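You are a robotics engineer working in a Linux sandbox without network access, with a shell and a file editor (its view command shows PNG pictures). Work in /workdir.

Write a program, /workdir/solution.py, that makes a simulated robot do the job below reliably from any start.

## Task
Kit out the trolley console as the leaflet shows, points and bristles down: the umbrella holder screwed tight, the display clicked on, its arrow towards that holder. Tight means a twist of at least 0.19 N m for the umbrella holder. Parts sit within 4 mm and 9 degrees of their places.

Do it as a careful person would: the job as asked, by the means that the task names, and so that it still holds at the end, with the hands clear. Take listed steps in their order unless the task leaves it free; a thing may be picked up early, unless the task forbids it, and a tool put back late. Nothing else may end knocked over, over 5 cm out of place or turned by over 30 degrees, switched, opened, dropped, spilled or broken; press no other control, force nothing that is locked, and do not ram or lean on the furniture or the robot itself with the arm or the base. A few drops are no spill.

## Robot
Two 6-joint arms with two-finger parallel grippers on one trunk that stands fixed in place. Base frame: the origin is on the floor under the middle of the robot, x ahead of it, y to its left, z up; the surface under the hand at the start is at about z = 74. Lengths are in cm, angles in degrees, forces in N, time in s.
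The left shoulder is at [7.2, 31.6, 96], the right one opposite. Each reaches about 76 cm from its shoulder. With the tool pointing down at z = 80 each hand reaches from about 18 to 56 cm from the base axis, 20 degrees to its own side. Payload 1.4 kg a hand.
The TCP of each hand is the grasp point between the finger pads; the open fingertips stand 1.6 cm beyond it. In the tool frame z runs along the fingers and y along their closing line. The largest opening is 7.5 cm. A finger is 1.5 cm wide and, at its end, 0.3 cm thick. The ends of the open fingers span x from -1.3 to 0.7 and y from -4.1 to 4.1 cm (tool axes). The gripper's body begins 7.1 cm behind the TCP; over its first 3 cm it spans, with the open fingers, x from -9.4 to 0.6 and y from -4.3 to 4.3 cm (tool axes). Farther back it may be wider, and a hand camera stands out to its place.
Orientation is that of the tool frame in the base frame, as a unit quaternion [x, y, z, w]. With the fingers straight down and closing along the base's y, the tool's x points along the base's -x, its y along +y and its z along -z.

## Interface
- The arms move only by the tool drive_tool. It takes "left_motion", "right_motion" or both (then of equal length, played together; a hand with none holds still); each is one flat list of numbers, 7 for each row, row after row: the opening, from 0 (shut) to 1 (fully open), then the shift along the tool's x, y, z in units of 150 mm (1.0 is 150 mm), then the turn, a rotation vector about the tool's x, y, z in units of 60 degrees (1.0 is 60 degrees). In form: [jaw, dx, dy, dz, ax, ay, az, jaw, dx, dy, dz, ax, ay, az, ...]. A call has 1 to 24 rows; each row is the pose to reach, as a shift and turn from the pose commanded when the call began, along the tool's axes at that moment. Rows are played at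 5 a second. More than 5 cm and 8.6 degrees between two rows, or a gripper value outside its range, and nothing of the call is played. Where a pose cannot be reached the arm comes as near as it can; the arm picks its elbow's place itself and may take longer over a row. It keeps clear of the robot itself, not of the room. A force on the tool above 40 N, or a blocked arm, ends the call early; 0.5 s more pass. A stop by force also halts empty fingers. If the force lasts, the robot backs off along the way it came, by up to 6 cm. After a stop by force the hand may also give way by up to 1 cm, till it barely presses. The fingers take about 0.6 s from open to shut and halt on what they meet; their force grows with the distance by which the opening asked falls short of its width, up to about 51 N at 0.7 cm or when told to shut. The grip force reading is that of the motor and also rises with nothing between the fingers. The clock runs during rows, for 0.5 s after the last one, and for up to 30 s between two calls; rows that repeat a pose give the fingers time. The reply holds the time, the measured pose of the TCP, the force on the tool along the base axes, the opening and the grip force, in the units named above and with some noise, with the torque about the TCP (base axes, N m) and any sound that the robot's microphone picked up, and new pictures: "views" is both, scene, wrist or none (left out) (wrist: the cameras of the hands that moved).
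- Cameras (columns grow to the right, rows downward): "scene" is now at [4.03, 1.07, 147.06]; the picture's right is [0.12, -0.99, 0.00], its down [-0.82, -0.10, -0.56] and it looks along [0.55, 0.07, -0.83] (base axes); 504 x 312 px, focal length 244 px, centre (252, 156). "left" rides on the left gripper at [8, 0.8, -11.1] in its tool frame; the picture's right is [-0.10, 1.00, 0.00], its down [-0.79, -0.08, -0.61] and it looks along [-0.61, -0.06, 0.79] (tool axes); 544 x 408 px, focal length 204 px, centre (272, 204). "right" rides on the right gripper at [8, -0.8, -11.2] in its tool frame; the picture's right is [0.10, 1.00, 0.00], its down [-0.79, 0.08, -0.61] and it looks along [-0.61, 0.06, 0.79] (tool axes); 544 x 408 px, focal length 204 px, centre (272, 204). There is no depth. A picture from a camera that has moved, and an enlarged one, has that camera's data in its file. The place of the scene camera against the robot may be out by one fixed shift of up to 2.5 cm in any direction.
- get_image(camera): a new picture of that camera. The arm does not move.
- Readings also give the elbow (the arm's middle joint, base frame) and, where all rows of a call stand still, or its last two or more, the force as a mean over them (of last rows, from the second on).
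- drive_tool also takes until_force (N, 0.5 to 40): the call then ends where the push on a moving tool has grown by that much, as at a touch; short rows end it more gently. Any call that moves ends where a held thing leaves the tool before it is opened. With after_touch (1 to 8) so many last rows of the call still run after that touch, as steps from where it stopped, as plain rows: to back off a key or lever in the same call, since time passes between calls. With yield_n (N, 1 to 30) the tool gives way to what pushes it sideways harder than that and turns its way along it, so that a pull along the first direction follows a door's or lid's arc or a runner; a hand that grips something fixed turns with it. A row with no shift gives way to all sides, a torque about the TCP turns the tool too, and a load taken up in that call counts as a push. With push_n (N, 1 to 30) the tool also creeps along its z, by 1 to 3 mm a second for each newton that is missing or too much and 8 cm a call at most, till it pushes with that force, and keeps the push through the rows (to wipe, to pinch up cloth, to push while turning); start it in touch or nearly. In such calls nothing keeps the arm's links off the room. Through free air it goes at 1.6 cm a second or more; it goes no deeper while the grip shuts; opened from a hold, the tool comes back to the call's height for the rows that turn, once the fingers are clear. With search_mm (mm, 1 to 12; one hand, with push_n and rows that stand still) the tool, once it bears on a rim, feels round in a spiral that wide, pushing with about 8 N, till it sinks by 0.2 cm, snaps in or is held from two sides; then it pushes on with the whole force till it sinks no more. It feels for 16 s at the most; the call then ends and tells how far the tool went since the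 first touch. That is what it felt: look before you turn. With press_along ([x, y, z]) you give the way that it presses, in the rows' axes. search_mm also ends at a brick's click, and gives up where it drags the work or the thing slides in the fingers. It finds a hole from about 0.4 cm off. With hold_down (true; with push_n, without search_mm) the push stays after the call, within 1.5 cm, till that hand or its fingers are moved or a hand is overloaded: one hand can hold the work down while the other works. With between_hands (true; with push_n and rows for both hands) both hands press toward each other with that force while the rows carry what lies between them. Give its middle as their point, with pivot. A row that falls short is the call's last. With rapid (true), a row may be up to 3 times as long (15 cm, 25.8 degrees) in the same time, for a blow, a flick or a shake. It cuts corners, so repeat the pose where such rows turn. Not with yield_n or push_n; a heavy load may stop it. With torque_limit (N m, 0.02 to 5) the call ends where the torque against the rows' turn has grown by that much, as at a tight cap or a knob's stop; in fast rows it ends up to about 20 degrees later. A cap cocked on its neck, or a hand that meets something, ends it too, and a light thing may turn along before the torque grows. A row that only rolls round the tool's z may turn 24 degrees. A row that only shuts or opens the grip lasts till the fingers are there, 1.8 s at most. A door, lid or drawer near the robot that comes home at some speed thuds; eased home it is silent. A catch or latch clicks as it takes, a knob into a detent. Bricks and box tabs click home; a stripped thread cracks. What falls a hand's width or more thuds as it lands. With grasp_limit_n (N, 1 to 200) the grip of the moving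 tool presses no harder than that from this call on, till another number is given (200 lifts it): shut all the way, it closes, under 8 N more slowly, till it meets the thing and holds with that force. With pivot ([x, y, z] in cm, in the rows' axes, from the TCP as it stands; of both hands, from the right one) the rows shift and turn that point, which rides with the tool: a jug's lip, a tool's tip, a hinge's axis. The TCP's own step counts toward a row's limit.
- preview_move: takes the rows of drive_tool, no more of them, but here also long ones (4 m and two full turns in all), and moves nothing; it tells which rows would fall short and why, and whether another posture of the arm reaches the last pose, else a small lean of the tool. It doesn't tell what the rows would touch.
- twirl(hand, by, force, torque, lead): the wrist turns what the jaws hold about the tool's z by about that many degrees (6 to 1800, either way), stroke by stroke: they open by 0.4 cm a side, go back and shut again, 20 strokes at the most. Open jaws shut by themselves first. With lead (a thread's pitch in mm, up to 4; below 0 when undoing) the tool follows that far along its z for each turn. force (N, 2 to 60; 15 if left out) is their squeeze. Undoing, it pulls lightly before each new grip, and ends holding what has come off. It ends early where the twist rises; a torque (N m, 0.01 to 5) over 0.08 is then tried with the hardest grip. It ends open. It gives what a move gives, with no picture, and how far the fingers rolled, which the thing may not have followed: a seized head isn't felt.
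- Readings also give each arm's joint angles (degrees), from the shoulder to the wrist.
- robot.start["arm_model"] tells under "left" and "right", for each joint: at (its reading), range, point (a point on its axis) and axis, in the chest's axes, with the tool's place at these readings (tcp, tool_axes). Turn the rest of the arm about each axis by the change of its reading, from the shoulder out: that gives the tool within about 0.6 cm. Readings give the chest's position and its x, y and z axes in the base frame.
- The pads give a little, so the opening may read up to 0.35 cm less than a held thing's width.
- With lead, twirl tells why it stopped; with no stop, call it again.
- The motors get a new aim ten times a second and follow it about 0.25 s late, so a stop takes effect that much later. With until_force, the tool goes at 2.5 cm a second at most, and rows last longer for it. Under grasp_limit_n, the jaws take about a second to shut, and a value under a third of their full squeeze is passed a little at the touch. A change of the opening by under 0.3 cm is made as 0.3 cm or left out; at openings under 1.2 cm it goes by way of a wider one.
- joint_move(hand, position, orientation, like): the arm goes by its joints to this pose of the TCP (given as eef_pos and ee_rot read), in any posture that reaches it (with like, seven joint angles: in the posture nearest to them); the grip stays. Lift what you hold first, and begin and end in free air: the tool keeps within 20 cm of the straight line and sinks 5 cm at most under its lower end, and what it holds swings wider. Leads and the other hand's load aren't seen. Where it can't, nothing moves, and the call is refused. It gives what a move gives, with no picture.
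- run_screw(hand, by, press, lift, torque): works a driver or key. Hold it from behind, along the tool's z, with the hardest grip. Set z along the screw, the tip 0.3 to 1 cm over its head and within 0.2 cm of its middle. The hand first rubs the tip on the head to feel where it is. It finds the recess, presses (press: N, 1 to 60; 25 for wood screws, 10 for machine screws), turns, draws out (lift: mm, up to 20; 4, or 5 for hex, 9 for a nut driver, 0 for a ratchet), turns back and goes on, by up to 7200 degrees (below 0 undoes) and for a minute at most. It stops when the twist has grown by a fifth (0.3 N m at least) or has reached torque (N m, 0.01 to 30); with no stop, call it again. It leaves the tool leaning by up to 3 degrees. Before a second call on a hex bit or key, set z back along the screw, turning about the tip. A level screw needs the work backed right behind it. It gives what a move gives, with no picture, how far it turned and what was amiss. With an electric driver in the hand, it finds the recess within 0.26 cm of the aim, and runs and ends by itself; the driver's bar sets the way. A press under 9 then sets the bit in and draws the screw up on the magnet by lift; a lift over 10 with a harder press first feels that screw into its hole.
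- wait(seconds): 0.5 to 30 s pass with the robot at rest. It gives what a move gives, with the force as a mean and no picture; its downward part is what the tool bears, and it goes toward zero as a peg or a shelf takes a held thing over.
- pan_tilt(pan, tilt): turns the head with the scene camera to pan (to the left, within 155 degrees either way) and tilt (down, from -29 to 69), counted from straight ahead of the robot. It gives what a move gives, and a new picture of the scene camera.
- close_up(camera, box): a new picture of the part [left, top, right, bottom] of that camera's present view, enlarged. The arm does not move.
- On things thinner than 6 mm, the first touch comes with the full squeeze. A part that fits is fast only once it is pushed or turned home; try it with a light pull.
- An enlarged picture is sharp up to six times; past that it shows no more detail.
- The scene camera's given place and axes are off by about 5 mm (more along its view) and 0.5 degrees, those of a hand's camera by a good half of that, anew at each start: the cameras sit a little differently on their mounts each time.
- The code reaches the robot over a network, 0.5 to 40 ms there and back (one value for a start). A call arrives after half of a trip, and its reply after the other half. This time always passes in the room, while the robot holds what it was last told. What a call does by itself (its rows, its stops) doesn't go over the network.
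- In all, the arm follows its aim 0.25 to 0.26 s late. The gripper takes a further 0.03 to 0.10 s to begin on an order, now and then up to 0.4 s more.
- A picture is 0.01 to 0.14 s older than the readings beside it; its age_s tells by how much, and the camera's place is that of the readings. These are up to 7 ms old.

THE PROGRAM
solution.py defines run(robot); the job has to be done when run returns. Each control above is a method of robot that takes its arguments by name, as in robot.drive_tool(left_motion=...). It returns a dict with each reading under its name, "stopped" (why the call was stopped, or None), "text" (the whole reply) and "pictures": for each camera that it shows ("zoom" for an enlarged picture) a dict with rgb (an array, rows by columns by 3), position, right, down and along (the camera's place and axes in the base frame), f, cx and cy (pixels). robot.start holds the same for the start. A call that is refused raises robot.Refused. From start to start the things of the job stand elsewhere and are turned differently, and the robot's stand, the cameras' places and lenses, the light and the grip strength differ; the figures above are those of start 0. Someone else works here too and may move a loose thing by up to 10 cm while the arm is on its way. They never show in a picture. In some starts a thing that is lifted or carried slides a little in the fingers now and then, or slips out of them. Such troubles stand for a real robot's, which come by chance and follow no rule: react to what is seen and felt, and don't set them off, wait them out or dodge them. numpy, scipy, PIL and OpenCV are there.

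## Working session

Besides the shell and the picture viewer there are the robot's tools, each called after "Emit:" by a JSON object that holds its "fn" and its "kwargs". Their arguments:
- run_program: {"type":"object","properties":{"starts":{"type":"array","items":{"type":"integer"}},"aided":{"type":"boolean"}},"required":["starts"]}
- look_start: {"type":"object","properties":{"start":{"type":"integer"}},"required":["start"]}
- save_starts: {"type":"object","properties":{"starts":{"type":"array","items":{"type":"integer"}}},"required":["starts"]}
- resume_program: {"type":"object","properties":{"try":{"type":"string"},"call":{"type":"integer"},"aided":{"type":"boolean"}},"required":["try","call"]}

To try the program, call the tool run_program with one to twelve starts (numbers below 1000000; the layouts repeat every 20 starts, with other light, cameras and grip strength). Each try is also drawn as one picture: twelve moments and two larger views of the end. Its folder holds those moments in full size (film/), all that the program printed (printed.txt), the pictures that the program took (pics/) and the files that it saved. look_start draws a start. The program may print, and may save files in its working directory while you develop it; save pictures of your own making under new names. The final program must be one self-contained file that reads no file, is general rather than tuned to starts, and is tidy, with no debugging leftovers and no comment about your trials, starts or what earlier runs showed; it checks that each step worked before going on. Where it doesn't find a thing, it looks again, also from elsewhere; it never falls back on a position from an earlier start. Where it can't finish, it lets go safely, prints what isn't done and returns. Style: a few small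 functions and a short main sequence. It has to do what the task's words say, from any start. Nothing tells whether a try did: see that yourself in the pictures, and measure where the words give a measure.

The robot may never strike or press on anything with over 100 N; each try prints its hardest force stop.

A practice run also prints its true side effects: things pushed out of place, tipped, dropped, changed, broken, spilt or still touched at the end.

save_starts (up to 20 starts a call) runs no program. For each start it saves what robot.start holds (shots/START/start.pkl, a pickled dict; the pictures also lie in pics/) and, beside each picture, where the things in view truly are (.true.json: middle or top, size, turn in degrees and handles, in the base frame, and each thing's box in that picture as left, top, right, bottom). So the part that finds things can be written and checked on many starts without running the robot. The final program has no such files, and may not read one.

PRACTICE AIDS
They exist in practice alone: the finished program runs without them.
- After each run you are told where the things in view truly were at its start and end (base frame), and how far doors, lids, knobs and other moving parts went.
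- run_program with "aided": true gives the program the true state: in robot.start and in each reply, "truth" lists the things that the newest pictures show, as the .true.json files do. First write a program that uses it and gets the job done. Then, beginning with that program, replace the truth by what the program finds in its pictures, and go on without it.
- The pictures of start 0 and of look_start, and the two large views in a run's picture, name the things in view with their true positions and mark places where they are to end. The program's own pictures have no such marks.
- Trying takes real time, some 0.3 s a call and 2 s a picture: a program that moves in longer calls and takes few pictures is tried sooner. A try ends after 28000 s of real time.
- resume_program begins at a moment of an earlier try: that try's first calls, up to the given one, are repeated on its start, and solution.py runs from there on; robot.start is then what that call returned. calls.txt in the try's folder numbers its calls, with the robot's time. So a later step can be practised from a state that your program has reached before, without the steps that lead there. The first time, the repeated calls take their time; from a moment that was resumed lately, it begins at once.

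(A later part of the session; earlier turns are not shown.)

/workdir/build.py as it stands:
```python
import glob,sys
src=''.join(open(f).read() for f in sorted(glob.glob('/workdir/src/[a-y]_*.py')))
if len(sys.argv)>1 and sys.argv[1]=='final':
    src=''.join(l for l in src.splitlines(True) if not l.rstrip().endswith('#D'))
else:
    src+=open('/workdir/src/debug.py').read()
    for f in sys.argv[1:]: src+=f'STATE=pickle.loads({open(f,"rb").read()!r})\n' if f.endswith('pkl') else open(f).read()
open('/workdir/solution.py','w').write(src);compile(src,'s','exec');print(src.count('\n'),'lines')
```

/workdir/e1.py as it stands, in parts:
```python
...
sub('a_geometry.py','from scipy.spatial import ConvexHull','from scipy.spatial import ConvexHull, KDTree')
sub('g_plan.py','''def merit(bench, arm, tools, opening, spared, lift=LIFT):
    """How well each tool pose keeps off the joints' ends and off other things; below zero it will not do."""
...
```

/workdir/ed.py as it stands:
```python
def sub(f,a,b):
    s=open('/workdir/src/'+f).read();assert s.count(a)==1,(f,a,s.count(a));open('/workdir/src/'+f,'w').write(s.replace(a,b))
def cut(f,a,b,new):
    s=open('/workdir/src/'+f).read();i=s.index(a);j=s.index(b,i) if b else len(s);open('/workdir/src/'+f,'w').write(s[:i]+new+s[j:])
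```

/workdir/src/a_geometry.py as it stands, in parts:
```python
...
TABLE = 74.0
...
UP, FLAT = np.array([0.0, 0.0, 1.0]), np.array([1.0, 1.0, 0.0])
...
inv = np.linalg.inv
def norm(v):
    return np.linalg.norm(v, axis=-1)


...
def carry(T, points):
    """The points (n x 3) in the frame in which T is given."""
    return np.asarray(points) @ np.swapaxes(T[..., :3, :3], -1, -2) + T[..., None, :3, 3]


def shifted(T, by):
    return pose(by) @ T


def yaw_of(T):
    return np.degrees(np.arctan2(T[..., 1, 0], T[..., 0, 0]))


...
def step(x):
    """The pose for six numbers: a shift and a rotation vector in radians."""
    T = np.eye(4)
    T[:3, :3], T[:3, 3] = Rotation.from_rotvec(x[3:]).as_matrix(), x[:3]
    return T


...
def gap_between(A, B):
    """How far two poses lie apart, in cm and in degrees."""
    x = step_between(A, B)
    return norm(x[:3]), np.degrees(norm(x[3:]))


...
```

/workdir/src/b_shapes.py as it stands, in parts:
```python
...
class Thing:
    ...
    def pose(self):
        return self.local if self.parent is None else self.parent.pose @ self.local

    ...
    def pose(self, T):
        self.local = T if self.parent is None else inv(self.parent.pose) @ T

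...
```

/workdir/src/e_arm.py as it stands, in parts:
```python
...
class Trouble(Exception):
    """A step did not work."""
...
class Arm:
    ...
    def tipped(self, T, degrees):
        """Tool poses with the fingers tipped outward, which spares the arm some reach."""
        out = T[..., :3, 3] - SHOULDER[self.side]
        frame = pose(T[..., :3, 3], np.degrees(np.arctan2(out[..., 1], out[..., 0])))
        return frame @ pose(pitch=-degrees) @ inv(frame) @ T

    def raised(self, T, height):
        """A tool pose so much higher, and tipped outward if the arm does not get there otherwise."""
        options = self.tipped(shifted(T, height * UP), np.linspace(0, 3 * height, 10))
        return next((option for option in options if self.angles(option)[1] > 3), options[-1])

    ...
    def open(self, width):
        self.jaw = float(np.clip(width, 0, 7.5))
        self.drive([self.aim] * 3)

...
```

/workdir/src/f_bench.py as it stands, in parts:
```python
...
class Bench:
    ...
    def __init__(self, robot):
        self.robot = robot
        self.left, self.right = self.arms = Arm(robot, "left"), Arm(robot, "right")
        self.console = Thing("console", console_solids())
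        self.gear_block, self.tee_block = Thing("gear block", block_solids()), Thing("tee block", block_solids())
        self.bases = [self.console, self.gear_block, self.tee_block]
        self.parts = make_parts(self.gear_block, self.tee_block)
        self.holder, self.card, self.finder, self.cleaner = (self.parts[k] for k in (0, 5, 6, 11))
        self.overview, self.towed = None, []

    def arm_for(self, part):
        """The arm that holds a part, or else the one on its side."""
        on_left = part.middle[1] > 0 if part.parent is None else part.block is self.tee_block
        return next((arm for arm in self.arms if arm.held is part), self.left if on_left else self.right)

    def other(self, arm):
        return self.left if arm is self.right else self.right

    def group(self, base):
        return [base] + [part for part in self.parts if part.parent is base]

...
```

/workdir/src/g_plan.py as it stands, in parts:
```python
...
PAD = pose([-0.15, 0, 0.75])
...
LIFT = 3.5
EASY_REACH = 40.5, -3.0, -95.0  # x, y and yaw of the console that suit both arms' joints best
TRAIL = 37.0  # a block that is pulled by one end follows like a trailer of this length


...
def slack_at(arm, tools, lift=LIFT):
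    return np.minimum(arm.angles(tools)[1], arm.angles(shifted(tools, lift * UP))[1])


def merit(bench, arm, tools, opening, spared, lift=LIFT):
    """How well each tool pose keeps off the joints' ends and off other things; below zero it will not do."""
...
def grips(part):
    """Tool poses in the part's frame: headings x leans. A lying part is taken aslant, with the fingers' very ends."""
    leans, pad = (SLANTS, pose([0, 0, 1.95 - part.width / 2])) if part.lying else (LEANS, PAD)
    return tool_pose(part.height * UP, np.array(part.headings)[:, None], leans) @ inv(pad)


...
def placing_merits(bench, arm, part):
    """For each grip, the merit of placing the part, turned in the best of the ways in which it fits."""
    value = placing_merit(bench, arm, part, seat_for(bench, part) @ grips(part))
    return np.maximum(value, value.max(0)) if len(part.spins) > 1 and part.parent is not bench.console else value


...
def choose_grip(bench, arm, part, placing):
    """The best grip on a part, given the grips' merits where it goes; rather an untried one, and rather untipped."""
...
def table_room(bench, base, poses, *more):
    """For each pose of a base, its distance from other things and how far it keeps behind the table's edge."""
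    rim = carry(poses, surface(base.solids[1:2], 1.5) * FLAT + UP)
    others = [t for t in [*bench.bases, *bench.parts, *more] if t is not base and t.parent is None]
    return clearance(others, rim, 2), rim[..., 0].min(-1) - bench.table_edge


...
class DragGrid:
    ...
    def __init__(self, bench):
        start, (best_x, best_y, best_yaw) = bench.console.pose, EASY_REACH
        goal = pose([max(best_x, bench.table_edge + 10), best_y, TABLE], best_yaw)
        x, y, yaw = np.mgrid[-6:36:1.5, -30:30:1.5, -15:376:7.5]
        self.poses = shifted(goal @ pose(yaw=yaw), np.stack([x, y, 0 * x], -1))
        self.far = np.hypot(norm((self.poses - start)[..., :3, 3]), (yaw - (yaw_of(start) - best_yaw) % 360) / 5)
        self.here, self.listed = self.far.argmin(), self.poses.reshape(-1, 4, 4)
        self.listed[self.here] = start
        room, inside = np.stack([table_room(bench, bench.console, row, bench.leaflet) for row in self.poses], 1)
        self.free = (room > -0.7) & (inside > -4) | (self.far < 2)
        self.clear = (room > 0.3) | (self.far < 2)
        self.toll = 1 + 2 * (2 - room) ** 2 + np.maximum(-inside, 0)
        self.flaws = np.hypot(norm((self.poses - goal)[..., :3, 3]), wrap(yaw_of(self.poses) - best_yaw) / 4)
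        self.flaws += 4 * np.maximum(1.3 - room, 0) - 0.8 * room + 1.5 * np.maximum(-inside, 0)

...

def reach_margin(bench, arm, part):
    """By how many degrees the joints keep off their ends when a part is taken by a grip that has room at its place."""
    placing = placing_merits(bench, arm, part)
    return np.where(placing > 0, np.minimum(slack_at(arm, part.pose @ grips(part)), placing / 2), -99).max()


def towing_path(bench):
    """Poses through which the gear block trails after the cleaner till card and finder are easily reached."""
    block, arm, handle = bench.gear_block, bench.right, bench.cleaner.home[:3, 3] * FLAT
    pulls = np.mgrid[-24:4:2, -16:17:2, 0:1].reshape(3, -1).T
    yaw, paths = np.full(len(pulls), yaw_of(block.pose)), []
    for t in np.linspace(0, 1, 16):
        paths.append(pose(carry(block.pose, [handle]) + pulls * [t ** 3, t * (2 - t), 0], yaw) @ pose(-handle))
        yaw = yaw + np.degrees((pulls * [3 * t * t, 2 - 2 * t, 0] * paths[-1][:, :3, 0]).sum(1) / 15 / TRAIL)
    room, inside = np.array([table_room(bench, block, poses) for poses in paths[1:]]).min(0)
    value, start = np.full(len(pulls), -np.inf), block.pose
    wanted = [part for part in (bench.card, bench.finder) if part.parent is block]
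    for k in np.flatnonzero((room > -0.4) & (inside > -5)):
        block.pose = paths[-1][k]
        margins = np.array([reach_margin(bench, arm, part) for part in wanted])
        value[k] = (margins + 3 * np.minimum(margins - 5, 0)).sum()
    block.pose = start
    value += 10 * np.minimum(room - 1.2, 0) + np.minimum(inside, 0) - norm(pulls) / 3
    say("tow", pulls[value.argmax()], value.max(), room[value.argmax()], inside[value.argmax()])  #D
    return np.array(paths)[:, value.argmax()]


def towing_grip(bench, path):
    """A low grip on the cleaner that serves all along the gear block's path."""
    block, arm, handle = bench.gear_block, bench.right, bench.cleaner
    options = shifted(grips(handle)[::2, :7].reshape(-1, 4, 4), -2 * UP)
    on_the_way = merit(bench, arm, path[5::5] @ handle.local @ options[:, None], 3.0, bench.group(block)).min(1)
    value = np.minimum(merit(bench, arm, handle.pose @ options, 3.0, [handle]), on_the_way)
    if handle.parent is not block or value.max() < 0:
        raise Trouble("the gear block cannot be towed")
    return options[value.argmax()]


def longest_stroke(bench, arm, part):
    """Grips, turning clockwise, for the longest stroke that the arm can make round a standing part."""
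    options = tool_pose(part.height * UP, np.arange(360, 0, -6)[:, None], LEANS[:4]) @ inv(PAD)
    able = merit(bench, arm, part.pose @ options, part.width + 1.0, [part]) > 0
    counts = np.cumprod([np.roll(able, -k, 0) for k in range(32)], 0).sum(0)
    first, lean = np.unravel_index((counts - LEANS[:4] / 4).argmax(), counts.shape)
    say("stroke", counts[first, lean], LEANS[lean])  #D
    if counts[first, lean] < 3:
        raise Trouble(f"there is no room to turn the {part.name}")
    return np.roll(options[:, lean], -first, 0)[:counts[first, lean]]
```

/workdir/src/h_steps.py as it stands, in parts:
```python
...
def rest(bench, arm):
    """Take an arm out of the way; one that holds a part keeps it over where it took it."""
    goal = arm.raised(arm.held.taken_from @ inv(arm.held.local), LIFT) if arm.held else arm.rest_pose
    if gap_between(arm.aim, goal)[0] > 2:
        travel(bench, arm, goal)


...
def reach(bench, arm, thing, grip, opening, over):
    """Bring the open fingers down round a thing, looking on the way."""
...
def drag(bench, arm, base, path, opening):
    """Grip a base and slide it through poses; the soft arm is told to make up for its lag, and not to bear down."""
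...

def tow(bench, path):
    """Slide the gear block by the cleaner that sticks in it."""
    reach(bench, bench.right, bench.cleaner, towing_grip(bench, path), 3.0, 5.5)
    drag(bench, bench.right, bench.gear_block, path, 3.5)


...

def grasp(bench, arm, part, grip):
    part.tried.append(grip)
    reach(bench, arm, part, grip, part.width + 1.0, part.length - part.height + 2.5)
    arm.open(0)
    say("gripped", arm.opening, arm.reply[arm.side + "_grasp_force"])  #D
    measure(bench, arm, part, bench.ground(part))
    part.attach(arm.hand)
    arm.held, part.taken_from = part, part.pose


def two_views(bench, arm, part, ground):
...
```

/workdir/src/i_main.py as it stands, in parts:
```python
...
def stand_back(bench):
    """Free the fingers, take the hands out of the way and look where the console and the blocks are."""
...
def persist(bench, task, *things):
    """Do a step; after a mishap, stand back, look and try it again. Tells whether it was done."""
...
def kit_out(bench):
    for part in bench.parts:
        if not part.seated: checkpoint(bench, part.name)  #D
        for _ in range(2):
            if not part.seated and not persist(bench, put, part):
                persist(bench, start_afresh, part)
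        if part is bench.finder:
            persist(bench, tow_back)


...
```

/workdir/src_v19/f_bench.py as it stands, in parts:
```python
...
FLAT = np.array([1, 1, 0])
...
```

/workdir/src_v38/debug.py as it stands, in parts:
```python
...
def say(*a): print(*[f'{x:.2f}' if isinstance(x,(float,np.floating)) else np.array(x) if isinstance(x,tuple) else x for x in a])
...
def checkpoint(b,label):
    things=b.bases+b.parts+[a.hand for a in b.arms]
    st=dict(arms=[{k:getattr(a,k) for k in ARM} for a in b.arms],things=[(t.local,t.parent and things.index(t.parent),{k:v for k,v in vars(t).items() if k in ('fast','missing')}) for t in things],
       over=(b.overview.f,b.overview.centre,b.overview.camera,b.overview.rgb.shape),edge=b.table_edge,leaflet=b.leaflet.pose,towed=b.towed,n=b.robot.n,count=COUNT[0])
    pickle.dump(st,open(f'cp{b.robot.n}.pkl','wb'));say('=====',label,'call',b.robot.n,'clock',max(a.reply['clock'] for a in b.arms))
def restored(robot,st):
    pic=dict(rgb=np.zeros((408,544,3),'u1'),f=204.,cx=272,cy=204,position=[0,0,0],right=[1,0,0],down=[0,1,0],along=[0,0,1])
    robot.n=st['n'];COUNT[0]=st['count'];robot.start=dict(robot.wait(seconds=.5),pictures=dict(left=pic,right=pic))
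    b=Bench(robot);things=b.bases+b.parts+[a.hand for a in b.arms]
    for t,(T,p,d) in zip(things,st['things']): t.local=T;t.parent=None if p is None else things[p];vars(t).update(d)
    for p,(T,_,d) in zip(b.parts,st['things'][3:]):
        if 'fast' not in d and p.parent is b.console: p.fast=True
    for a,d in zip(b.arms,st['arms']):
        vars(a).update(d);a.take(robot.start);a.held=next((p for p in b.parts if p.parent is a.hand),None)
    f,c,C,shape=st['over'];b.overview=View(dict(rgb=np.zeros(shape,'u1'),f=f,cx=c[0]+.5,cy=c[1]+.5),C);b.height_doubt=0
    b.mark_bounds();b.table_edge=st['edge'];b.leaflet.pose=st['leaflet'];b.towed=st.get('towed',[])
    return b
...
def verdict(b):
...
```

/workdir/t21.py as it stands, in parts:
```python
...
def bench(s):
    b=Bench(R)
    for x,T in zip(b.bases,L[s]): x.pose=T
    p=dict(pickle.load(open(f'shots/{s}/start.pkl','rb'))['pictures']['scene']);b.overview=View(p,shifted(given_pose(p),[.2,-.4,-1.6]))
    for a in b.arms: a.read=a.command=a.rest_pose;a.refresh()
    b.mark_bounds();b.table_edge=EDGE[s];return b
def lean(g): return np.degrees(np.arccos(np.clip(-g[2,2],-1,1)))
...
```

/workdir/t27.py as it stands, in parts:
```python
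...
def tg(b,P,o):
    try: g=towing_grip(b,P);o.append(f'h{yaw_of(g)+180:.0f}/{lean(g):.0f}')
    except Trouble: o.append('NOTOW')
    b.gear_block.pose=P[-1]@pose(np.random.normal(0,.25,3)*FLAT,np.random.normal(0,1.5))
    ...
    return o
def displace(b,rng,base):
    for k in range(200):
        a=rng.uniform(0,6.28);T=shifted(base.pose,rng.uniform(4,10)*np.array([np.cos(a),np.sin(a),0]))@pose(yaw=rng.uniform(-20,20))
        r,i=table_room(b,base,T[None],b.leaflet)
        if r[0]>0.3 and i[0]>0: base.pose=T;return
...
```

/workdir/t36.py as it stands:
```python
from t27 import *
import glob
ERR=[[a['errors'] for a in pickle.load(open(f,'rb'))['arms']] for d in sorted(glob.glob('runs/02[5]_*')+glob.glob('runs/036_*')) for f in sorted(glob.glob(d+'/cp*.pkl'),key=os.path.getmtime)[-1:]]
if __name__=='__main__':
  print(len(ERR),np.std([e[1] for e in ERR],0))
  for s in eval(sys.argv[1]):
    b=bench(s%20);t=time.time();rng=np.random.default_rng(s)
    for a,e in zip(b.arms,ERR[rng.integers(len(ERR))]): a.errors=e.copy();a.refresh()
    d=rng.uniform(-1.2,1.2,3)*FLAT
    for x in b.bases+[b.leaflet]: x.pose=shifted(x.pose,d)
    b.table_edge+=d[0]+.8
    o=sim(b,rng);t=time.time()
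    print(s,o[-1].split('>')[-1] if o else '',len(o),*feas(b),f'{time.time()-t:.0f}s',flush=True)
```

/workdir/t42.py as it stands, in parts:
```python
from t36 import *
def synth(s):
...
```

```bash
cd /workdir; cp -r src src_v40; export OMP_NUM_THREADS=1 OPENBLAS_NUM_THREADS=1; python3 - <<'E'
from ed import *
sub('g_plan.py','''TRAIL = 37.0  # a block that is pulled by one end follows like a trailer of this length
''','''TRAIL = 325.0  # a block that is pulled aside turns by lever times way over this many square cm
''')
cut('g_plan.py','def reach_margin(','def longest_stroke(','''def reach_margin(bench, arm, part):
    """By how many degrees the joints keep off their ends when a part is taken by a grip that has room at both ends."""
    tools, placing = part.pose @ grips(part), placing_merits(bench, arm, part)
    taking = np.minimum(slack_at(arm, tools), merit(bench, arm, tools, part.width + 1.0, [part]) + 2)
    return np.where(placing > 0, np.minimum(taking, placing / 2), -99).max()


def towing_path(bench, arm, handle, wanted):
    """Poses through which a block trails after a part that sticks in it, till the wanted parts are easily reached."""
    block, lever = handle.block, handle.home[:3, 3] * FLAT
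    pulls = np.mgrid[-24:7:2, -16:17:2, 0:1].reshape(3, -1).T
    yaw, paths = np.full(len(pulls), yaw_of(block.pose)), []
    for t in np.linspace(0, 1, 16):
        paths.append(pose(carry(block.pose, [lever]) + pulls * [t ** 3, t * (2 - t), 0], yaw) @ pose(-lever))
        way = pulls * [3 * t * t, 2 - 2 * t, 0] / 15
        yaw = yaw + np.degrees(np.cross(paths[-1][:, :3, :3] @ lever, way)[:, 2] / TRAIL)
    room, inside = np.array([table_room(bench, block, poses) for poses in paths[1:]]).min(0)
    value, start = np.full(len(pulls), -np.inf), block.pose
    for k in np.flatnonzero((room > -0.4) & (inside > -8)):
        block.pose = paths[-1][k]
        margins = np.array([reach_margin(bench, arm, part) for part in wanted if part.parent is block])
        value[k] = (margins + 3 * np.minimum(margins - 5, 0)).sum()
    block.pose = start
    value += 10 * np.minimum(room - 1.2, 0) + np.minimum(inside, 0) + 5 * np.minimum(inside + 5, 0) - norm(pulls) / 3
    say("tow", pulls[value.argmax()], value.max(), room[value.argmax()], inside[value.argmax()])  #D
    return np.array(paths)[:, value.argmax()]


def towing_grip(bench, arm, handle, path):
    """A low grip on a part that sticks in a block, which serves all along the block's path."""
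    options = shifted(grips(handle)[::2, :7].reshape(-1, 4, 4), -2 * UP)
    on_the_way = merit(bench, arm, path[5::5] @ handle.local @ options[:, None], 3.0, bench.group(handle.block))
    value = np.minimum(merit(bench, arm, handle.pose @ options, 3.0, [handle]), on_the_way.min(1))
    if handle.parent is not handle.block or value.max() < 0:
        raise Trouble(f"the {handle.block.name} cannot be towed")
    return options[value.argmax()]


''')
sub('g_plan.py','''        goal = pose([max(best_x, bench.table_edge + 10), best_y, TABLE], best_yaw)
''','''        overhang = np.clip(bench.table_edge - 35, 0, 2)
        goal = pose([max(best_x, bench.table_edge + 10 - overhang), best_y, TABLE], best_yaw)
''')
sub('g_plan.py','''- 0.8 * room + 1.5 * np.maximum(-inside, 0)''','''- 0.8 * room + 1.5 * np.maximum(-inside - overhang, 0)''')
cut('h_steps.py','def tow(','def grasp(','''def tow(bench, handle, path):
    """Slide a block by a part that sticks in it."""
    arm = bench.arm_for(handle)
    rest(bench, bench.other(arm))
    reach(bench, arm, handle, towing_grip(bench, arm, handle, path), 3.0, handle.length - 3.6)
    drag(bench, arm, handle.block, path, 3.5)


def tow_back(bench):
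    while bench.towed:
        handle, path = bench.towed[-1]
        tow(bench, handle, np.array([handle.block.pose, *path[-2::-1]]))
        bench.towed.pop()


# ---------------------------------------------------------------- taking and placing

def pick(bench, arm, part):
    """Grasp a part so that it can be placed; one that is out of reach has its block towed first."""
    handle = bench.cleaner if part.block is bench.gear_block else bench.pen
    towable = part is not handle and part.parent is handle.parent is part.block and len(bench.towed) < 3
    if towable and reach_margin(bench, arm, part) < 2:
        path = towing_path(bench, arm, handle, [part, bench.finder] if part is bench.card else [part])
        tow(bench, handle, path)
        bench.towed.append((handle, path))
    grasp(bench, arm, part, choose_grip(bench, arm, part, placing_merits(bench, arm, part)))


''')
sub('f_bench.py','''self.holder, self.card, self.finder, self.cleaner = (self.parts[k] for k in (0, 5, 6, 11))''','''self.holder, self.card, self.finder, self.pen, self.cleaner = (self.parts[k] for k in (0, 5, 6, 7, 11))''')
sub('i_main.py','''        if part is bench.finder:
''','''        if part is not bench.card:
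''')
sub('debug.py','towed=b.towed,','towed=[(b.parts.index(h),p) for h,p in b.towed],')
sub('debug.py',"b.towed=st.get('towed',[])","b.towed=[(b.parts[t[0]],t[1]) if len(t)==2 else (b.cleaner,t) for t in st.get('towed',[])]")
s=open('t27.py').read();i=s.index('def tg(');j=s.index('def displace')
open('t27.py','w').write(s[:i]+'''def tg(b,h,P,o):
    try: g=towing_grip(b,b.arm_for(h),h,P);o.append(f'h{yaw_of(g)+180:.0f}/{lean(g):.0f}')
    except Trouble: o.append('NOTOW')
    h.block.pose=P[-1]@pose(np.random.normal(0,.25,3)*FLAT,np.random.normal(0,1.5))
def feas(b):
    o=[];np.random.seed(0)
    for p in b.parts:
        a=b.arm_for(p);h=b.cleaner if p.block is b.gear_block else b.pen
        for k in range(3):
            if p is not h and h.parent is p.block and len(b.towed)<3 and reach_margin(b,a,p)<2:
                t=time.time();P=towing_path(b,a,h,[p,b.finder] if p is b.card else [p]);d=((P[-1]-P[0])@h.home)[:2,3]
                tg(b,h,P,o);b.towed.append((h,P));o.append(f'tow:{p.name.split()[-1]}({d[0]:.0f},{d[1]:.0f},i{table_room(b,p.block,P)[1].min():.0f},{time.time()-t:.0f}s)')
            try: g=choose_grip(b,a,p,placing_merits(b,a,p))
            except Trouble: g=None
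            if g is not None: break
        if g is not None and (slack_at(a,p.pose@g)<2 or abs(g[2,1])>.01): o.append(f'({p.name} r{57*g[2,1]:.0f} {slack_at(a,p.pose@g):.0f} {slack_at(a,p.pose@g,0):.0f} tip {gap_between(p.pose@g,a.raised(p.pose@g,LIFT))[1]:.0f})')
        if g is None: o.append('NO '+p.name)
        p.parent,p.local=b.console,p.place
        while p is not b.card and b.towed: h,P=b.towed.pop();tg(b,h,np.array([h.block.pose,*P[-2::-1]]),o)
    return o
'''+s[j:])
E
(python3 t42.py '[101,102,115,132,143]' > o1.txt 2>&1 &) ; python3 t42.py '[182,196,205,231,236]' > o2.txt 2>&1; sleep 20; cat o1.txt o2.txt
```

```text
101 e24 (50,3,-10) (37,-30,-86) (43,30,-80) > (41,-3,-95) 1 h360/0 tow:display(6,-2,i1,1s) h360/0
102 e40 (59,6,-95) (59,-24,-67) (58,36,-79) > (47,0,-97) 1 h360/0 tow:card(-12,-2,i-7,1s) h360/0 tow:card(0,0,i-7,0s) h360/0 tow:card(-0,2,i-7,0s) NO score card h360/0 h360/0 h360/0 (blue chip r-2 -11 7 tip 1) (red chip r-2 -12 3 tip 2)
115 e24 (53,-6,-180) (39,-37,-95) (40,22,-113) > (38,-6,-96) 1 h360/0 tow:display(6,-0,i2,2s) h360/0
132 e33 (50,-13,93) (56,-40,-73) (58,15,-90) > (42,-9,-96) 1 h360/30 tow:ball(-2,2,i11,8s) h360/30 h360/0 tow:card(-12,6,i-1,3s) h360/0 (blue chip r4 -12 2 tip 2) (red chip r4 0 7 tip 1)
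143 e37 (66,-1,-67) (63,-32,-64) (60,28,-96) > (45,-3,-93) 1 h360/8 tow:card(-20,6,i-7,3s) (score card r0 -1 7 tip 2) h360/8 (blue chip r-6 -13 2 tip 2) (red chip r-6 -3 8 tip 1)
182 e36 (58,10,104) (54,-20,-104) (59,45,-118) > (45,7,-95) 2 h30/0 tow:card(-4,0,i0,2s) h30/0
196 e34 (63,8,62) (51,-23,-65) (50,32,-121) > (44,3,-96) 1 h360/0 tow:card(-10,-2,i-7,1s) h360/0 tow:card(0,0,i-7,0s) h360/0 tow:card(0,2,i-7,0s) (score card r0 -5 3 tip 4) h360/0 h360/0 h360/0
205 e39 (59,12,-29) (55,-17,-113) (58,47,-64) > (47,12,-95) 1 h30/0 tow:card(0,0,i1,1s) h30/0 tow:card(0,0,i1,1s) h30/0 tow:card(0,0,i1,1s) NO score card NO laser finder h30/0 h30/0 h30/0 (blue chip r-4 -12 3 tip 2) (red chip r4 -11 5 tip 1)
231 e40 (66,0,-166) (65,-30,-65) (59,26,-104) > (48,-3,-95) 1 h360/15 tow:card(-18,4,i-6,2s) h360/0 tow:card(0,0,i-6,1s) h360/0 tow:card(0,0,i-6,1s) NO score card h360/0 h360/0 h360/15 (blue chip r-2 -11 6 tip 1) (red chip r2 -11 6 tip 1)
236 e38 (66,1,-36) (62,-25,-85) (54,34,-105) > (47,-2,-89) 1 h30/8 tow:card(-18,-2,i-8,2s) h360/0 tow:card(0,2,i-8,0s) (score card r-8 -5 2 tip 10) h360/0 h30/8
```

```bash
cd /workdir; export OMP_NUM_THREADS=1 OPENBLAS_NUM_THREADS=1; cat > t44.py <<'E'
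from t42 import *
np.set_printoptions(precision=0)
for s in eval(sys.argv[1]):
    b,rng=synth(s);sim(b,rng)
    for p in b.parts[:5]: p.parent,p.local=b.console,p.place
    for p in b.card,b.finder:
      for a in b.arms:
        G=b.gear_block.pose;P=towing_path(b,a,b.cleaner,[p]);b.gear_block.pose=P[-1]
        print(s,p.name,a.side,'place',placing_merits(b,a,p).max(1),'margin',round(reach_margin(b,a,p)),P[-1][:2,3]);b.gear_block.pose=G
E
python3 t44.py '[205,102,231]'
```

```text
205 score card left place [34. 33.] margin -63 [ 44. -26.]
205 score card right place [-16.  -1.] margin -99 [ 55. -17.]
205 laser finder left place [34. 33.] margin 16 [ 46. -27.]
205 laser finder right place [-13.  32.] margin 16 [ 55. -17.]
102 score card left place [ 32. -13.] margin -49 [ 47. -27.]
102 score card right place [-2. 29.] margin -41 [ 47. -27.]
102 laser finder left place [34. 31.] margin 16 [ 51. -27.]
102 laser finder right place [-5. 33.] margin 10 [ 51. -27.]
231 score card left place [ 34. -14.] margin -68 [ 48. -28.]
231 score card right place [-1. 28.] margin -41 [ 48. -28.]
231 laser finder left place [34. -1.] margin 15 [ 50. -29.]
231 laser finder right place [-1. 33.] margin 10 [ 50. -29.]
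```

```bash
cd /workdir; python3 - <<'E'
from ed import *
sub('h_steps.py','''        tow(bench, handle, path)
        bench.towed.append((handle, path))
''','''        if gap_between(path[0], path[-1])[0] > 1:
            tow(bench, handle, path)
            bench.towed.append((handle, path))
''')
E
grep "=====" runs/039_start121/printed.txt | head -12
cat > src/exp10.py <<'E'
def fixed_path(h,pull):
    block,lever=h.block,h.home[:3,3]*FLAT;pull=np.array([*pull,0.]);yaw=yaw_of(block.pose);P=[]
    for t in np.linspace(0,1,16):
        P.append(pose(carry(block.pose,[lever])[0]+pull*[t**3,t*(2-t),0],yaw)@pose(-lever))
        yaw=yaw+np.degrees(np.cross(P[-1][:3,:3]@lever,pull*[3*t*t,2-2*t,0]/15)[2]/TRAIL)
    return np.array(P)
def forced(b,h,pull):
    P=fixed_path(h,pull);say('PLAN',P[0][:2,3],yaw_of(P[0]),P[-1][:2,3],yaw_of(P[-1]),np.min(table_room(b,h.block,P),1));tow(b,h,P);b.towed.append((h,P))
plain=choose_grip
def choose_grip(b,arm,part,placing):
    g=plain(b,arm,part,placing)
    return inv(part.pose)@arm.tipped(part.pose@g,8) if 'chip' in part.name or part is b.card else g
@guarded
def run(robot):
    b=restored(robot,STATE)
    for part in b.parts[1:11]:
        checkpoint(b,part.name)
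        if part.name=='display': persist(b,forced,b.cleaner,(6,-2))
        if part.name=='white ball': persist(b,forced,b.pen,(-6,4))
        if part is b.card: persist(b,forced,b.cleaner,(-7.8-table_room(b,b.gear_block,b.gear_block.pose[None])[1][0],-2))
        persist(b,put,part)
        if part is not b.card: persist(b,tow_back)
    stand_back(b);verdict(b)
E
ls runs/039_start121/cp*.pkl
```

```text
===== umbrella holder call 50 clock 107.20
===== display call 173 clock 331.60
===== orange ball call 202 clock 360.20
===== yellow ball call 238 clock 404.70
===== white ball call 267 clock 433.50
===== score card call 297 clock 460.80
===== laser finder call 370 clock 541.70
===== marker pen call 431 clock 609.30
===== score pencil call 462 clock 640.60
===== blue chip call 494 clock 673.90
===== red chip call 525 clock 711.00
===== groove cleaner call 553 clock 738.20
runs/039_start121/cp173.pkl
runs/039_start121/cp202.pkl
runs/039_start121/cp238.pkl
runs/039_start121/cp267.pkl
runs/039_start121/cp297.pkl
runs/039_start121/cp370.pkl
runs/039_start121/cp431.pkl
runs/039_start121/cp462.pkl
runs/039_start121/cp494.pkl
runs/039_start121/cp50.pkl
runs/039_start121/cp525.pkl
runs/039_start121/cp553.pkl
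runs/039_start121/cp604.pkl
runs/039_start121/cp643.pkl
runs/039_start121/cp696.pkl
runs/039_start121/cp742.pkl
runs/039_start121/cp773.pkl
runs/039_start121/cp803.pkl
runs/039_start121/cp834.pkl
```

```bash
cd /workdir; python3 build.py runs/039_start121/cp173.pkl src/exp10.py
```

```text
1741 lines
```

Emit:
{"fn": "resume_program", "kwargs": {"try": "039_start121", "call": 173, "aided": true}}

```text
start 121: the program ran to its end; ended at 1043 s after 716 calls; force stops 0; side effects: none; picture: runs/041_start121/film.png
truly, at the start (base frame, cm): trolley console middle [59.0, 1.9, 76.4], turned -156.0 degrees; match ball middle [61.3, 26.7, 78.0], turned 177.0 degrees; match ball middle [61.9, 39.1, 78.0], turned -133.0 degrees; match ball middle [61.6, 32.9, 78.0], turned -83.0 degrees; long tee middle [45.1, 40.2, 77.9], turned -93.0 degrees; long tee middle [44.7, 31.4, 77.9], turned -93.0 degrees; long tee middle [44.5, 27.0, 77.9], turned -93.0 degrees; long tee middle [49.4, 35.6, 77.9], turned -93.0 degrees; short tee middle [44.9, 35.8, 77.1], turned -93.0 degrees; short tee middle [49.6, 40.0, 77.1], turned -93.0 degrees; score pencil middle [49.2, 31.3, 78.9], turned -93.0 degrees; marker pen middle [49.0, 26.8, 79.2], turned -93.0 degrees; marker chip middle [54.6, 28.7, 76.4], turned -93.0 degrees; marker chip middle [55.0, 37.7, 76.4], turned -93.0 degrees; pitch fork middle [45.6, -22.3, 78.2], turned -88.0 degrees; groove cleaner middle [45.7, -27.3, 78.9], turned -88.0 degrees
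truly, at the end (base frame, cm): trolley console middle [42.8, -2.7, 76.4], turned -96.0 degrees; match ball middle [38.4, 8.0, 78.1], turned -140.0 degrees; match ball middle [43.9, 7.4, 78.1], turned -121.0 degrees; match ball middle [49.1, 7.0, 78.1], turned 157.0 degrees; score pencil middle [44.6, 2.7, 79.3], turned -156.0 degrees; marker pen middle [48.3, 2.3, 79.6], turned -113.0 degrees; marker chip middle [40.1, 1.3, 78.0], turned -95.0 degrees; marker chip middle [39.5, -4.6, 78.0], turned -97.0 degrees; pitch fork middle [45.9, -23.1, 78.2], turned -88.0 degrees; groove cleaner middle [46.3, -28.1, 78.9], turned -92.0 degrees; laser finder middle [45.0, -4.0, 79.9], turned -96.0 degrees; score card middle [49.9, -4.8, 80.3], turned -96.0 degrees; distance display middle [42.2, -13.1, 78.5], turned -96.0 degrees; umbrella holder middle [47.5, -13.9, 82.4], turned -35.0 degrees; tee block middle [54.0, 34.5, 75.2], turned -94.0 degrees
```

```bash
cd /workdir; W=140 ./lg 121 041 | grep -E "=====|PLAN|Trouble|refind (tee|gear)|TEXT|VERDICT|lifted|Error|SLID|peck|^tow" | head -90
```

```text
===== display call 174 clock 332.80
PLAN [54.66 -26.48] -88.20 [60.66 -27.94] -84.66 [1.53 8.57]
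 refind gear block .68 [60.16 -27.06] -80.53
 refind tee block .80 [54.09 34.29] -92.63
lifted 4.32 [2.4 -1.4 -1.9] [-.01 -.02 -.27]
 peck 0 [-. .]
 TEXT 230 heard: snap
 refind gear block .68 [54.84 -26.8] -85.69
 refind tee block .80 [54.09 34.29] -92.63
===== orange ball call 267 clock 432.90
lifted 4.16 [-8. -.1 -1.5] [.16 -.09 .09]
 peck 0 [. .]
===== yellow ball call 305 clock 470.60
lifted 4.16 [12.8 2.7 -1.1] [.03 -. -.21]
 peck 0 [. .]
===== white ball call 334 clock 499.70
PLAN [54.09 34.29] -92.63 [49.07 37.42] -102.02 [2. 1.69]
 refind gear block .69 [54.84 -26.8] -85.65
 refind tee block .67 [49.92 35.94] -111.84
lifted 4.16 [-.9 .6 -2.] [-.03 .03 -.26]
 peck 0 [. .]
 refind gear block .68 [54.84 -26.81] -85.68
 refind tee block .69 [54.52 35.43] -94.63
===== score card call 429 clock 607.30
PLAN [54.84 -26.81] -85.68 [38.54 -28.51] -83.72 [1.98 -8.1]
 refind gear block .55 [38.53 -28.51] -86.49
 refind tee block .70 [54.52 35.43] -94.64
 SLID .19 .27 [.06 -.21 .05 1.28 -2.34 -1.8]
 SLID .27 .39 [.43 -.25 -.12 1.4 2.31 -1.13]
lifted .04 [.2 -.6 -3.1] [.01 -.05 -.25]
 SLID .39 .89 [-.34 -.23 .04 4.74 -1.51 .32]
 peck 0 [-. .]
 peck 1 [-.07 -.16]
 peck 2 [.01 -.09]
 peck 3 [-.11 .01]
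 peck 4 [-.01 -.1]
 peck 5 [.01 .12]
 peck 6 [-.14 -.03]
 peck 7 [.1 -.03]
 peck 8 [-.09 .16]
 peck 9 [-.07 -.13]
 peck 10 [.11 .1]
 peck 11 [-.2 .06]
===== laser finder call 570 clock 727.90
lifted 3.72 [-.7 -.6 -2.9] [-.06 .01 -.25]
 peck 0 [-. -.]
 refind gear block .74 [55.23 -27.21] -87.72
 refind tee block .70 [54.52 35.42] -94.65
===== marker pen call 631 clock 797.20
lifted 1.24 [-4.7 .7 -1.8] [-.02 .03 -.31]
 SLID .57 .68 [-.15 .02 .32 -.2 -.92 .02]
 SLID .68 .92 [-.63 .06 -.07 -.55 -5.56 .1]
 peck 0 [-. .]
===== score pencil call 662 clock 827.50
lifted .60 [-.1 . -2.4] [-. . -.11]
 peck 0 [-. -.]
===== blue chip call 693 clock 857.20
 SLID .37 .73 [.04 .09 .02 -.16 -1.39 -.04]
lifted .24 [2.7 -.2 -7.2] [-.51 -.15 -.68]
 TEXT 705 heard: thud
 SLID .49 .67 [.03 -.06 .08 -1.42 -1.4 -.12]
 peck 0 [. .]
 peck 1 [.04 -.02]
 peck 2 [.13 -.01]
 peck 3 [. .03]
 SLID .70 .77 [-.03 .06 .07 -.47 1.06 -.1]
 peck 4 [.09 -.09]
Trouble: the blue chip does not sit right
 refind gear block .74 [55.22 -27.22] -87.74
 refind tee block .67 [54.36 35.83] -93.13
===== red chip call 793 clock 959.60
 SLID .37 .42 [-.01 .04 -. .06 -.3 -.04]
lifted .24 [-1. -.1 -3.3] [-.36 .09 -.52]
 SLID .39 .52 [-.2 .04 .27 .06 5.16 -.35]
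 peck 0 [-. .]
 peck 1 [-. -.11]
 SLID .46 .52 [.01 .02 .19 -.31 -.03 -.03]
 peck 2 [.13 -.06]
 peck 3 [.03 -.04]
 SLID .46 .52 [.01 .01 -.06 -.09 -.52 .09]
 peck 4 [.11 -.16]
 SLID .55 .62 [.05 . .05 -.28 -1.64 .06]
 peck 5 [.14 .01]
 peck 6 [-.02 -.11]
 SLID .62 .69 [.1 .01 -.05 -.53 -1.61 -.13]
 peck 7 [.23 -.12]
 SLID .65 .70 [.02 .02 -.15 -.77 .99 -.12]
 peck 8 [.04 .07]
 refind gear block .74 [55.22 -27.21] -87.73
 refind tee block .64 [54.25 35.61] -94.04
```

```bash
cd /workdir; python3 - <<'E'
from ed import *
sub('h_steps.py','''def grasp(bench, arm, part, grip):
''','''def grasp(bench, arm, part, grip):
    """Shut the fingers on a part; if they are tipped, it will line up with them as it is lifted."""
''')
sub('h_steps.py','''    arm.held, part.taken_from = part, part.pose
''','''    arm.held, part.taken_from = part, part.pose
    part.local = PAD @ step(np.r_[0, 0, 0, np.cross([0, grip[2, 1], 0], grip[2, :3])]) @ inv(PAD) @ part.local
''')
sub('exp10.py','b.parts[1:11]','[p for p in b.parts[1:11] if not p.seated]')
E
python3 build.py runs/041_start121/cp429.pkl src/exp10.py
```

```text
1743 lines
```

Emit:
{"fn": "resume_program", "kwargs": {"try": "041_start121", "call": 429, "aided": true}}

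```text
start 121: the program ran to its end; ended at 914 s after 281 calls; force stops 0; side effects: none; picture: runs/042_start121/film.png
truly, at the start (base frame, cm): trolley console middle [59.0, 1.9, 76.4], turned -156.0 degrees; match ball middle [61.3, 26.7, 78.0], turned 177.0 degrees; match ball middle [61.9, 39.1, 78.0], turned -133.0 degrees; match ball middle [61.6, 32.9, 78.0], turned -83.0 degrees; long tee middle [45.1, 40.2, 77.9], turned -93.0 degrees; long tee middle [44.7, 31.4, 77.9], turned -93.0 degrees; long tee middle [44.5, 27.0, 77.9], turned -93.0 degrees; long tee middle [49.4, 35.6, 77.9], turned -93.0 degrees; short tee middle [44.9, 35.8, 77.1], turned -93.0 degrees; short tee middle [49.6, 40.0, 77.1], turned -93.0 degrees; score pencil middle [49.2, 31.3, 78.9], turned -93.0 degrees; marker pen middle [49.0, 26.8, 79.2], turned -93.0 degrees; marker chip middle [54.6, 28.7, 76.4], turned -93.0 degrees; marker chip middle [55.0, 37.7, 76.4], turned -93.0 degrees; pitch fork middle [45.6, -22.3, 78.2], turned -88.0 degrees; groove cleaner middle [45.7, -27.3, 78.9], turned -88.0 degrees
truly, at the end (base frame, cm): trolley console middle [42.8, -2.7, 76.4], turned -96.0 degrees; match ball middle [38.4, 8.0, 78.1], turned -140.0 degrees; match ball middle [43.8, 7.4, 78.1], turned -121.0 degrees; match ball middle [49.1, 7.0, 78.1], turned 157.0 degrees; score pencil middle [44.5, 2.7, 79.3], turned -156.0 degrees; marker pen middle [48.4, 2.2, 79.6], turned -113.0 degrees; marker chip middle [40.2, 1.4, 78.0], turned -95.0 degrees; marker chip middle [39.6, -4.5, 78.0], turned -96.0 degrees; pitch fork middle [45.9, -23.4, 78.2], turned -85.0 degrees; groove cleaner middle [46.2, -28.4, 78.9], turned -94.0 degrees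; laser finder middle [44.9, -4.0, 79.9], turned -95.0 degrees; score card middle [49.6, -4.9, 80.3], turned -96.0 degrees; distance display middle [42.2, -13.1, 78.5], turned -96.0 degrees; umbrella holder middle [47.5, -13.9, 82.4], turned -35.0 degrees; tee block middle [54.5, 32.7, 75.2], turned -96.0 degrees
```

```bash
cd /workdir; W=140 ./lg 121 042 | grep -E "=====|PLAN|Trouble|TEXT|VERDICT|lifted|Error|SLID|peck|^tow|\] (blue|red|score card)" | head -90
```

```text
===== score card call 430 clock 608.60
PLAN [54.84 -26.81] -85.68 [38.54 -28.51] -83.72 [1.98 -8.1]
 SLID .12 .35 [.07 -.29 -.01 1.93 -.82 -1.63]
 [125] score card .35 257 [.07 -.29 -.01 1.93 -.82 -1.63]
lifted .04 [-.5 .5 -1.] [-.01 -.09 -.16]
 SLID .63 .69 [-.02 .08 -.41 -3.48 1.91 .3]
 [128] score card .69 320 [-.02 .08 -.41 -3.48 1.91 .3]
 SLID .54 .87 [.04 -.31 .55 .31 -.16 .15]
 [130] score card .87 298 [.04 -.31 .55 .31 -.16 .15]
 peck 0 [. -.]
 [132] score card .89 319 [-.01 -.02 -.11 .05 -.04 .17]
 peck 1 [.12 .16]
===== laser finder call 499 clock 682.60
lifted 3.72 [-4. .7 -3.6] [.04 -.01 -.22]
 peck 0 [. .]
===== marker pen call 560 clock 751.80
lifted 1.24 [-.2 .1 -2.5] [-.04 -.02 -.25]
 SLID .58 .69 [-.16 .03 .27 -.2 -1.01 .02]
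 SLID .69 .91 [-.58 .06 -.08 -.49 -5.21 .09]
 peck 0 [. .]
===== score pencil call 592 clock 782.10
lifted .60 [.4 .2 -1.7] [-.03 -.07 -.16]
 peck 0 [. .]
===== blue chip call 623 clock 811.10
 [191] blue chip .45 40 [.02 .07 -. .13 -.08 .14]
lifted .24 [-4. -.2 -6.2] [-.57 -.2 -.68]
 [194] blue chip .88 93 [.04 .14 -.05 .49 -.14 .03]
 [196] blue chip .86 89 [.01 .01 -.04 .42 -.03 -.25]
 peck 0 [. -.]
===== red chip call 651 clock 840.50
 SLID .11 .20 [.08 -.04 .02 -.14 -1.89 -.01]
 [206] red chip .20 22 [.08 -.04 .02 -.14 -1.89 -.01]
Trouble: the red chip is not seen in the fingers
 [211] red chip .56 35 [.03 .02 -.01 -.07 -.1 -.08]
lifted .24 [.1 1. -8.5] [-.61 .06 -.81]
 [214] red chip .87 87 [-.06 .13 -.04 .61 .24 .45]
 [216] red chip .89 86 [-.01 . -.02 .26 .02 .13]
 peck 0 [. -.]
VERDICT ? ? 2 1 1 ? ? 1 1 1 0 ? ? ? ? ? ? ? ?
```

```bash
cd /workdir; export OMP_NUM_THREADS=1 OPENBLAS_NUM_THREADS=1; (timeout 3000 python3 t42.py 'range(300,400)' > o1.txt 2>&1 &) ; timeout 570 python3 t36.py 'list(range(20))+[23,43,63,83,103,123,143,163,35,55,75,21,41,61]' 2>&1 | sed 's/ h[0-9]*\/[0-9]*//g'
```

```text
24 [0.39 0.33 0.78 3.31 1.62 1.59 0.48 0.63 0.08 0.08 0.08 0.07 0.01 0.   0.  ]
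0 (38,2,-94) 1 tow:card(-6,-2,i6,2s) 3s
1 (46,-3,-94) 1 tow:card(-10,0,i-5,2s) 3s
2 (42,-0,-103) 2 1s
3 (46,-4,-95) 1 tow:card(-10,8,i-4,2s) (score card r0 2 11 tip 1) 3s
4 (44,-3,-93) 2 tow:card(-2,2,i-1,2s) (blue chip r-0 -11 6 tip 1) 3s
5 (41,-3,-96) 1 1s
6 (45,-3,-94) 2 tow:card(-18,0,i-3,3s) 4s
7 (45,-3,-95) 2 tow:card(-10,6,i-0,3s) 4s
8 (41,-1,-94) 1 1s
9 (40,-3,-93) 2 tow:card(-6,4,i0,2s) 3s
10 (43,-3,-94) 1 tow:card(-16,4,i-1,3s) 4s
11 (42,-1,-95) 1 tow:card(-22,-8,i-6,2s) 3s
12 (41,-12,-97) 1 tow:card(-14,2,i1,3s) 4s
13 (41,-3,-95) 1 1s
14 (41,-9,-94) 1 tow:card(-4,4,i-4,2s) 3s
15 (46,-3,-94) 1 tow:card(-18,4,i-6,2s) 3s
16 (40,2,-103) 1 tow:card(-14,0,i-1,2s) 3s
17 (41,-2,-96) 1 1s
18 (44,-4,-94) 2 tow:card(-6,6,i-2,2s) 3s
19 (44,-3,-96) 1 tow:card(-12,4,i-2,2s) 3s
23 (46,-6,-94) 1 tow:card(-12,8,i-6,2s) (score card r0 1 9 tip 1) 3s
43 (46,-5,-95) 1 tow:card(-12,10,i-7,2s) (score card r-2 -2 6 tip 2) 3s
63 (48,-6,-95) 1 tow:card(-12,6,i-6,2s) (blue chip r0 -4 8 tip 1) 3s
83 (46,-4,-96) 1 tow:card(-10,8,i-4,2s) 3s
103 (46,-6,-96) 1 tow:card(-8,6,i-2,2s) 3s
123 (46,-6,-94) 1 tow:card(-10,8,i-4,2s) 3s
143 (48,-4,-93) 1 tow:card(-12,10,i-7,2s) (score card r0 -0 8 tip 1) 3s
163 (46,-5,-94) 1 tow:card(-10,6,i-4,2s) 3s
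35 (46,-3,-95) 1 tow:card(-16,2,i-4,2s) 3s
55 (47,-3,-96) 1 tow:card(-16,4,i-4,2s) 3s
75 (45,-3,-94) 1 tow:card(-14,2,i-2,2s) 3s
21 (45,-1,-96) 1 tow:card(-10,0,i-5,2s) (score card r0 0 9 tip 1) 3s
41 (46,-3,-96) 1 tow:card(-10,0,i-5,2s) 3s
61 (45,-2,-94) 1 tow:card(-10,0,i-5,2s) 3s
```

```bash
cd /workdir; export OMP_NUM_THREADS=1 OPENBLAS_NUM_THREADS=1; timeout 570 python3 t42.py 'range(400,450)' > o2.txt 2>&1; cat o1.txt o2.txt | wc -l;  cat o1.txt o2.txt | sort -n | grep -E "NO|r-?[5-9]|tow.*tow|Error|tow:[^cf]" | sed 's/ h[0-9]*\/[0-9]*//g'
```

```text
116
322 e37 (57,-2,28) (53,-29,-91) (60,30,-79) > (45,-3,-93) 1 tow:card(-8,-0,i-4,1s) (blue chip r-6 -12 3 tip 2) (red chip r6 -11 5 tip 1)
323 e38 (66,15,-136) (63,-16,-65) (53,43,-105) > (48,6,-101) 1 tow:card(-18,-6,i-7,2s) tow:card(0,0,i-7,0s) tow:card(0,2,i-7,0s) NO score card
330 e35 (52,5,-28) (57,-27,-69) (54,32,-90) > (46,-3,-98) 1 tow:card(-16,-2,i-8,2s) tow:card(0,0,i-8,0s) NOTOW tow:card(-24,-16,i-33,0s) NO score card NO laser finder NOTOW
349 e35 (64,-3,99) (59,-35,-74) (61,29,-75) > (45,-3,-96) 2 tow:card(-16,8,i-5,3s) NO blue chip (red chip r7 -8 3 tip 1)
367 e34 (59,3,176) (58,-29,-62) (59,32,-87) > (44,-3,-96) 1 tow:card(-14,0,i-4,2s) (score card r0 1 2 tip 10) (blue chip r-6 -12 3 tip 2) (red chip r-6 -12 4 tip 2)
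372 e33 (51,2,165) (59,-27,-113) (60,25,-67) > (42,-3,-95) 1 tow:ball(-2,-0,i11,12s) tow:ball(-2,-0,i9,11s) tow:card(-14,-6,i-1,2s)
400 e24 (46,11,-60) (39,-18,-98) (49,41,-99) > (40,7,-94) 1 tow:display(6,-2,i3,1s)
412 e32 (57,1,-171) (52,-28,-75) (58,26,-97) > (41,-3,-96) 1 tow:card(-8,0,i-2,2s) (blue chip r6 -12 2 tip 2) (red chip r6 -1 9 tip 1)
431 e40 (59,2,117) (56,-29,-64) (56,30,-91) > (47,-3,-95) 2 tow:card(-10,-0,i-8,1s) NOTOW tow:card(-24,-16,i-32,0s) NOTOW tow:card(-24,-16,i-57,0s) NO score card NO laser finder NOTOW NOTOW (blue chip r-2 -11 6 tip 1) (red chip r-2 -11 5 tip 1)
434 e35 (59,-17,-178) (52,-44,-94) (59,9,-119) > (45,-13,-95) 1 tow:card(-8,2,i-4,2s) NO blue chip NO red chip
```

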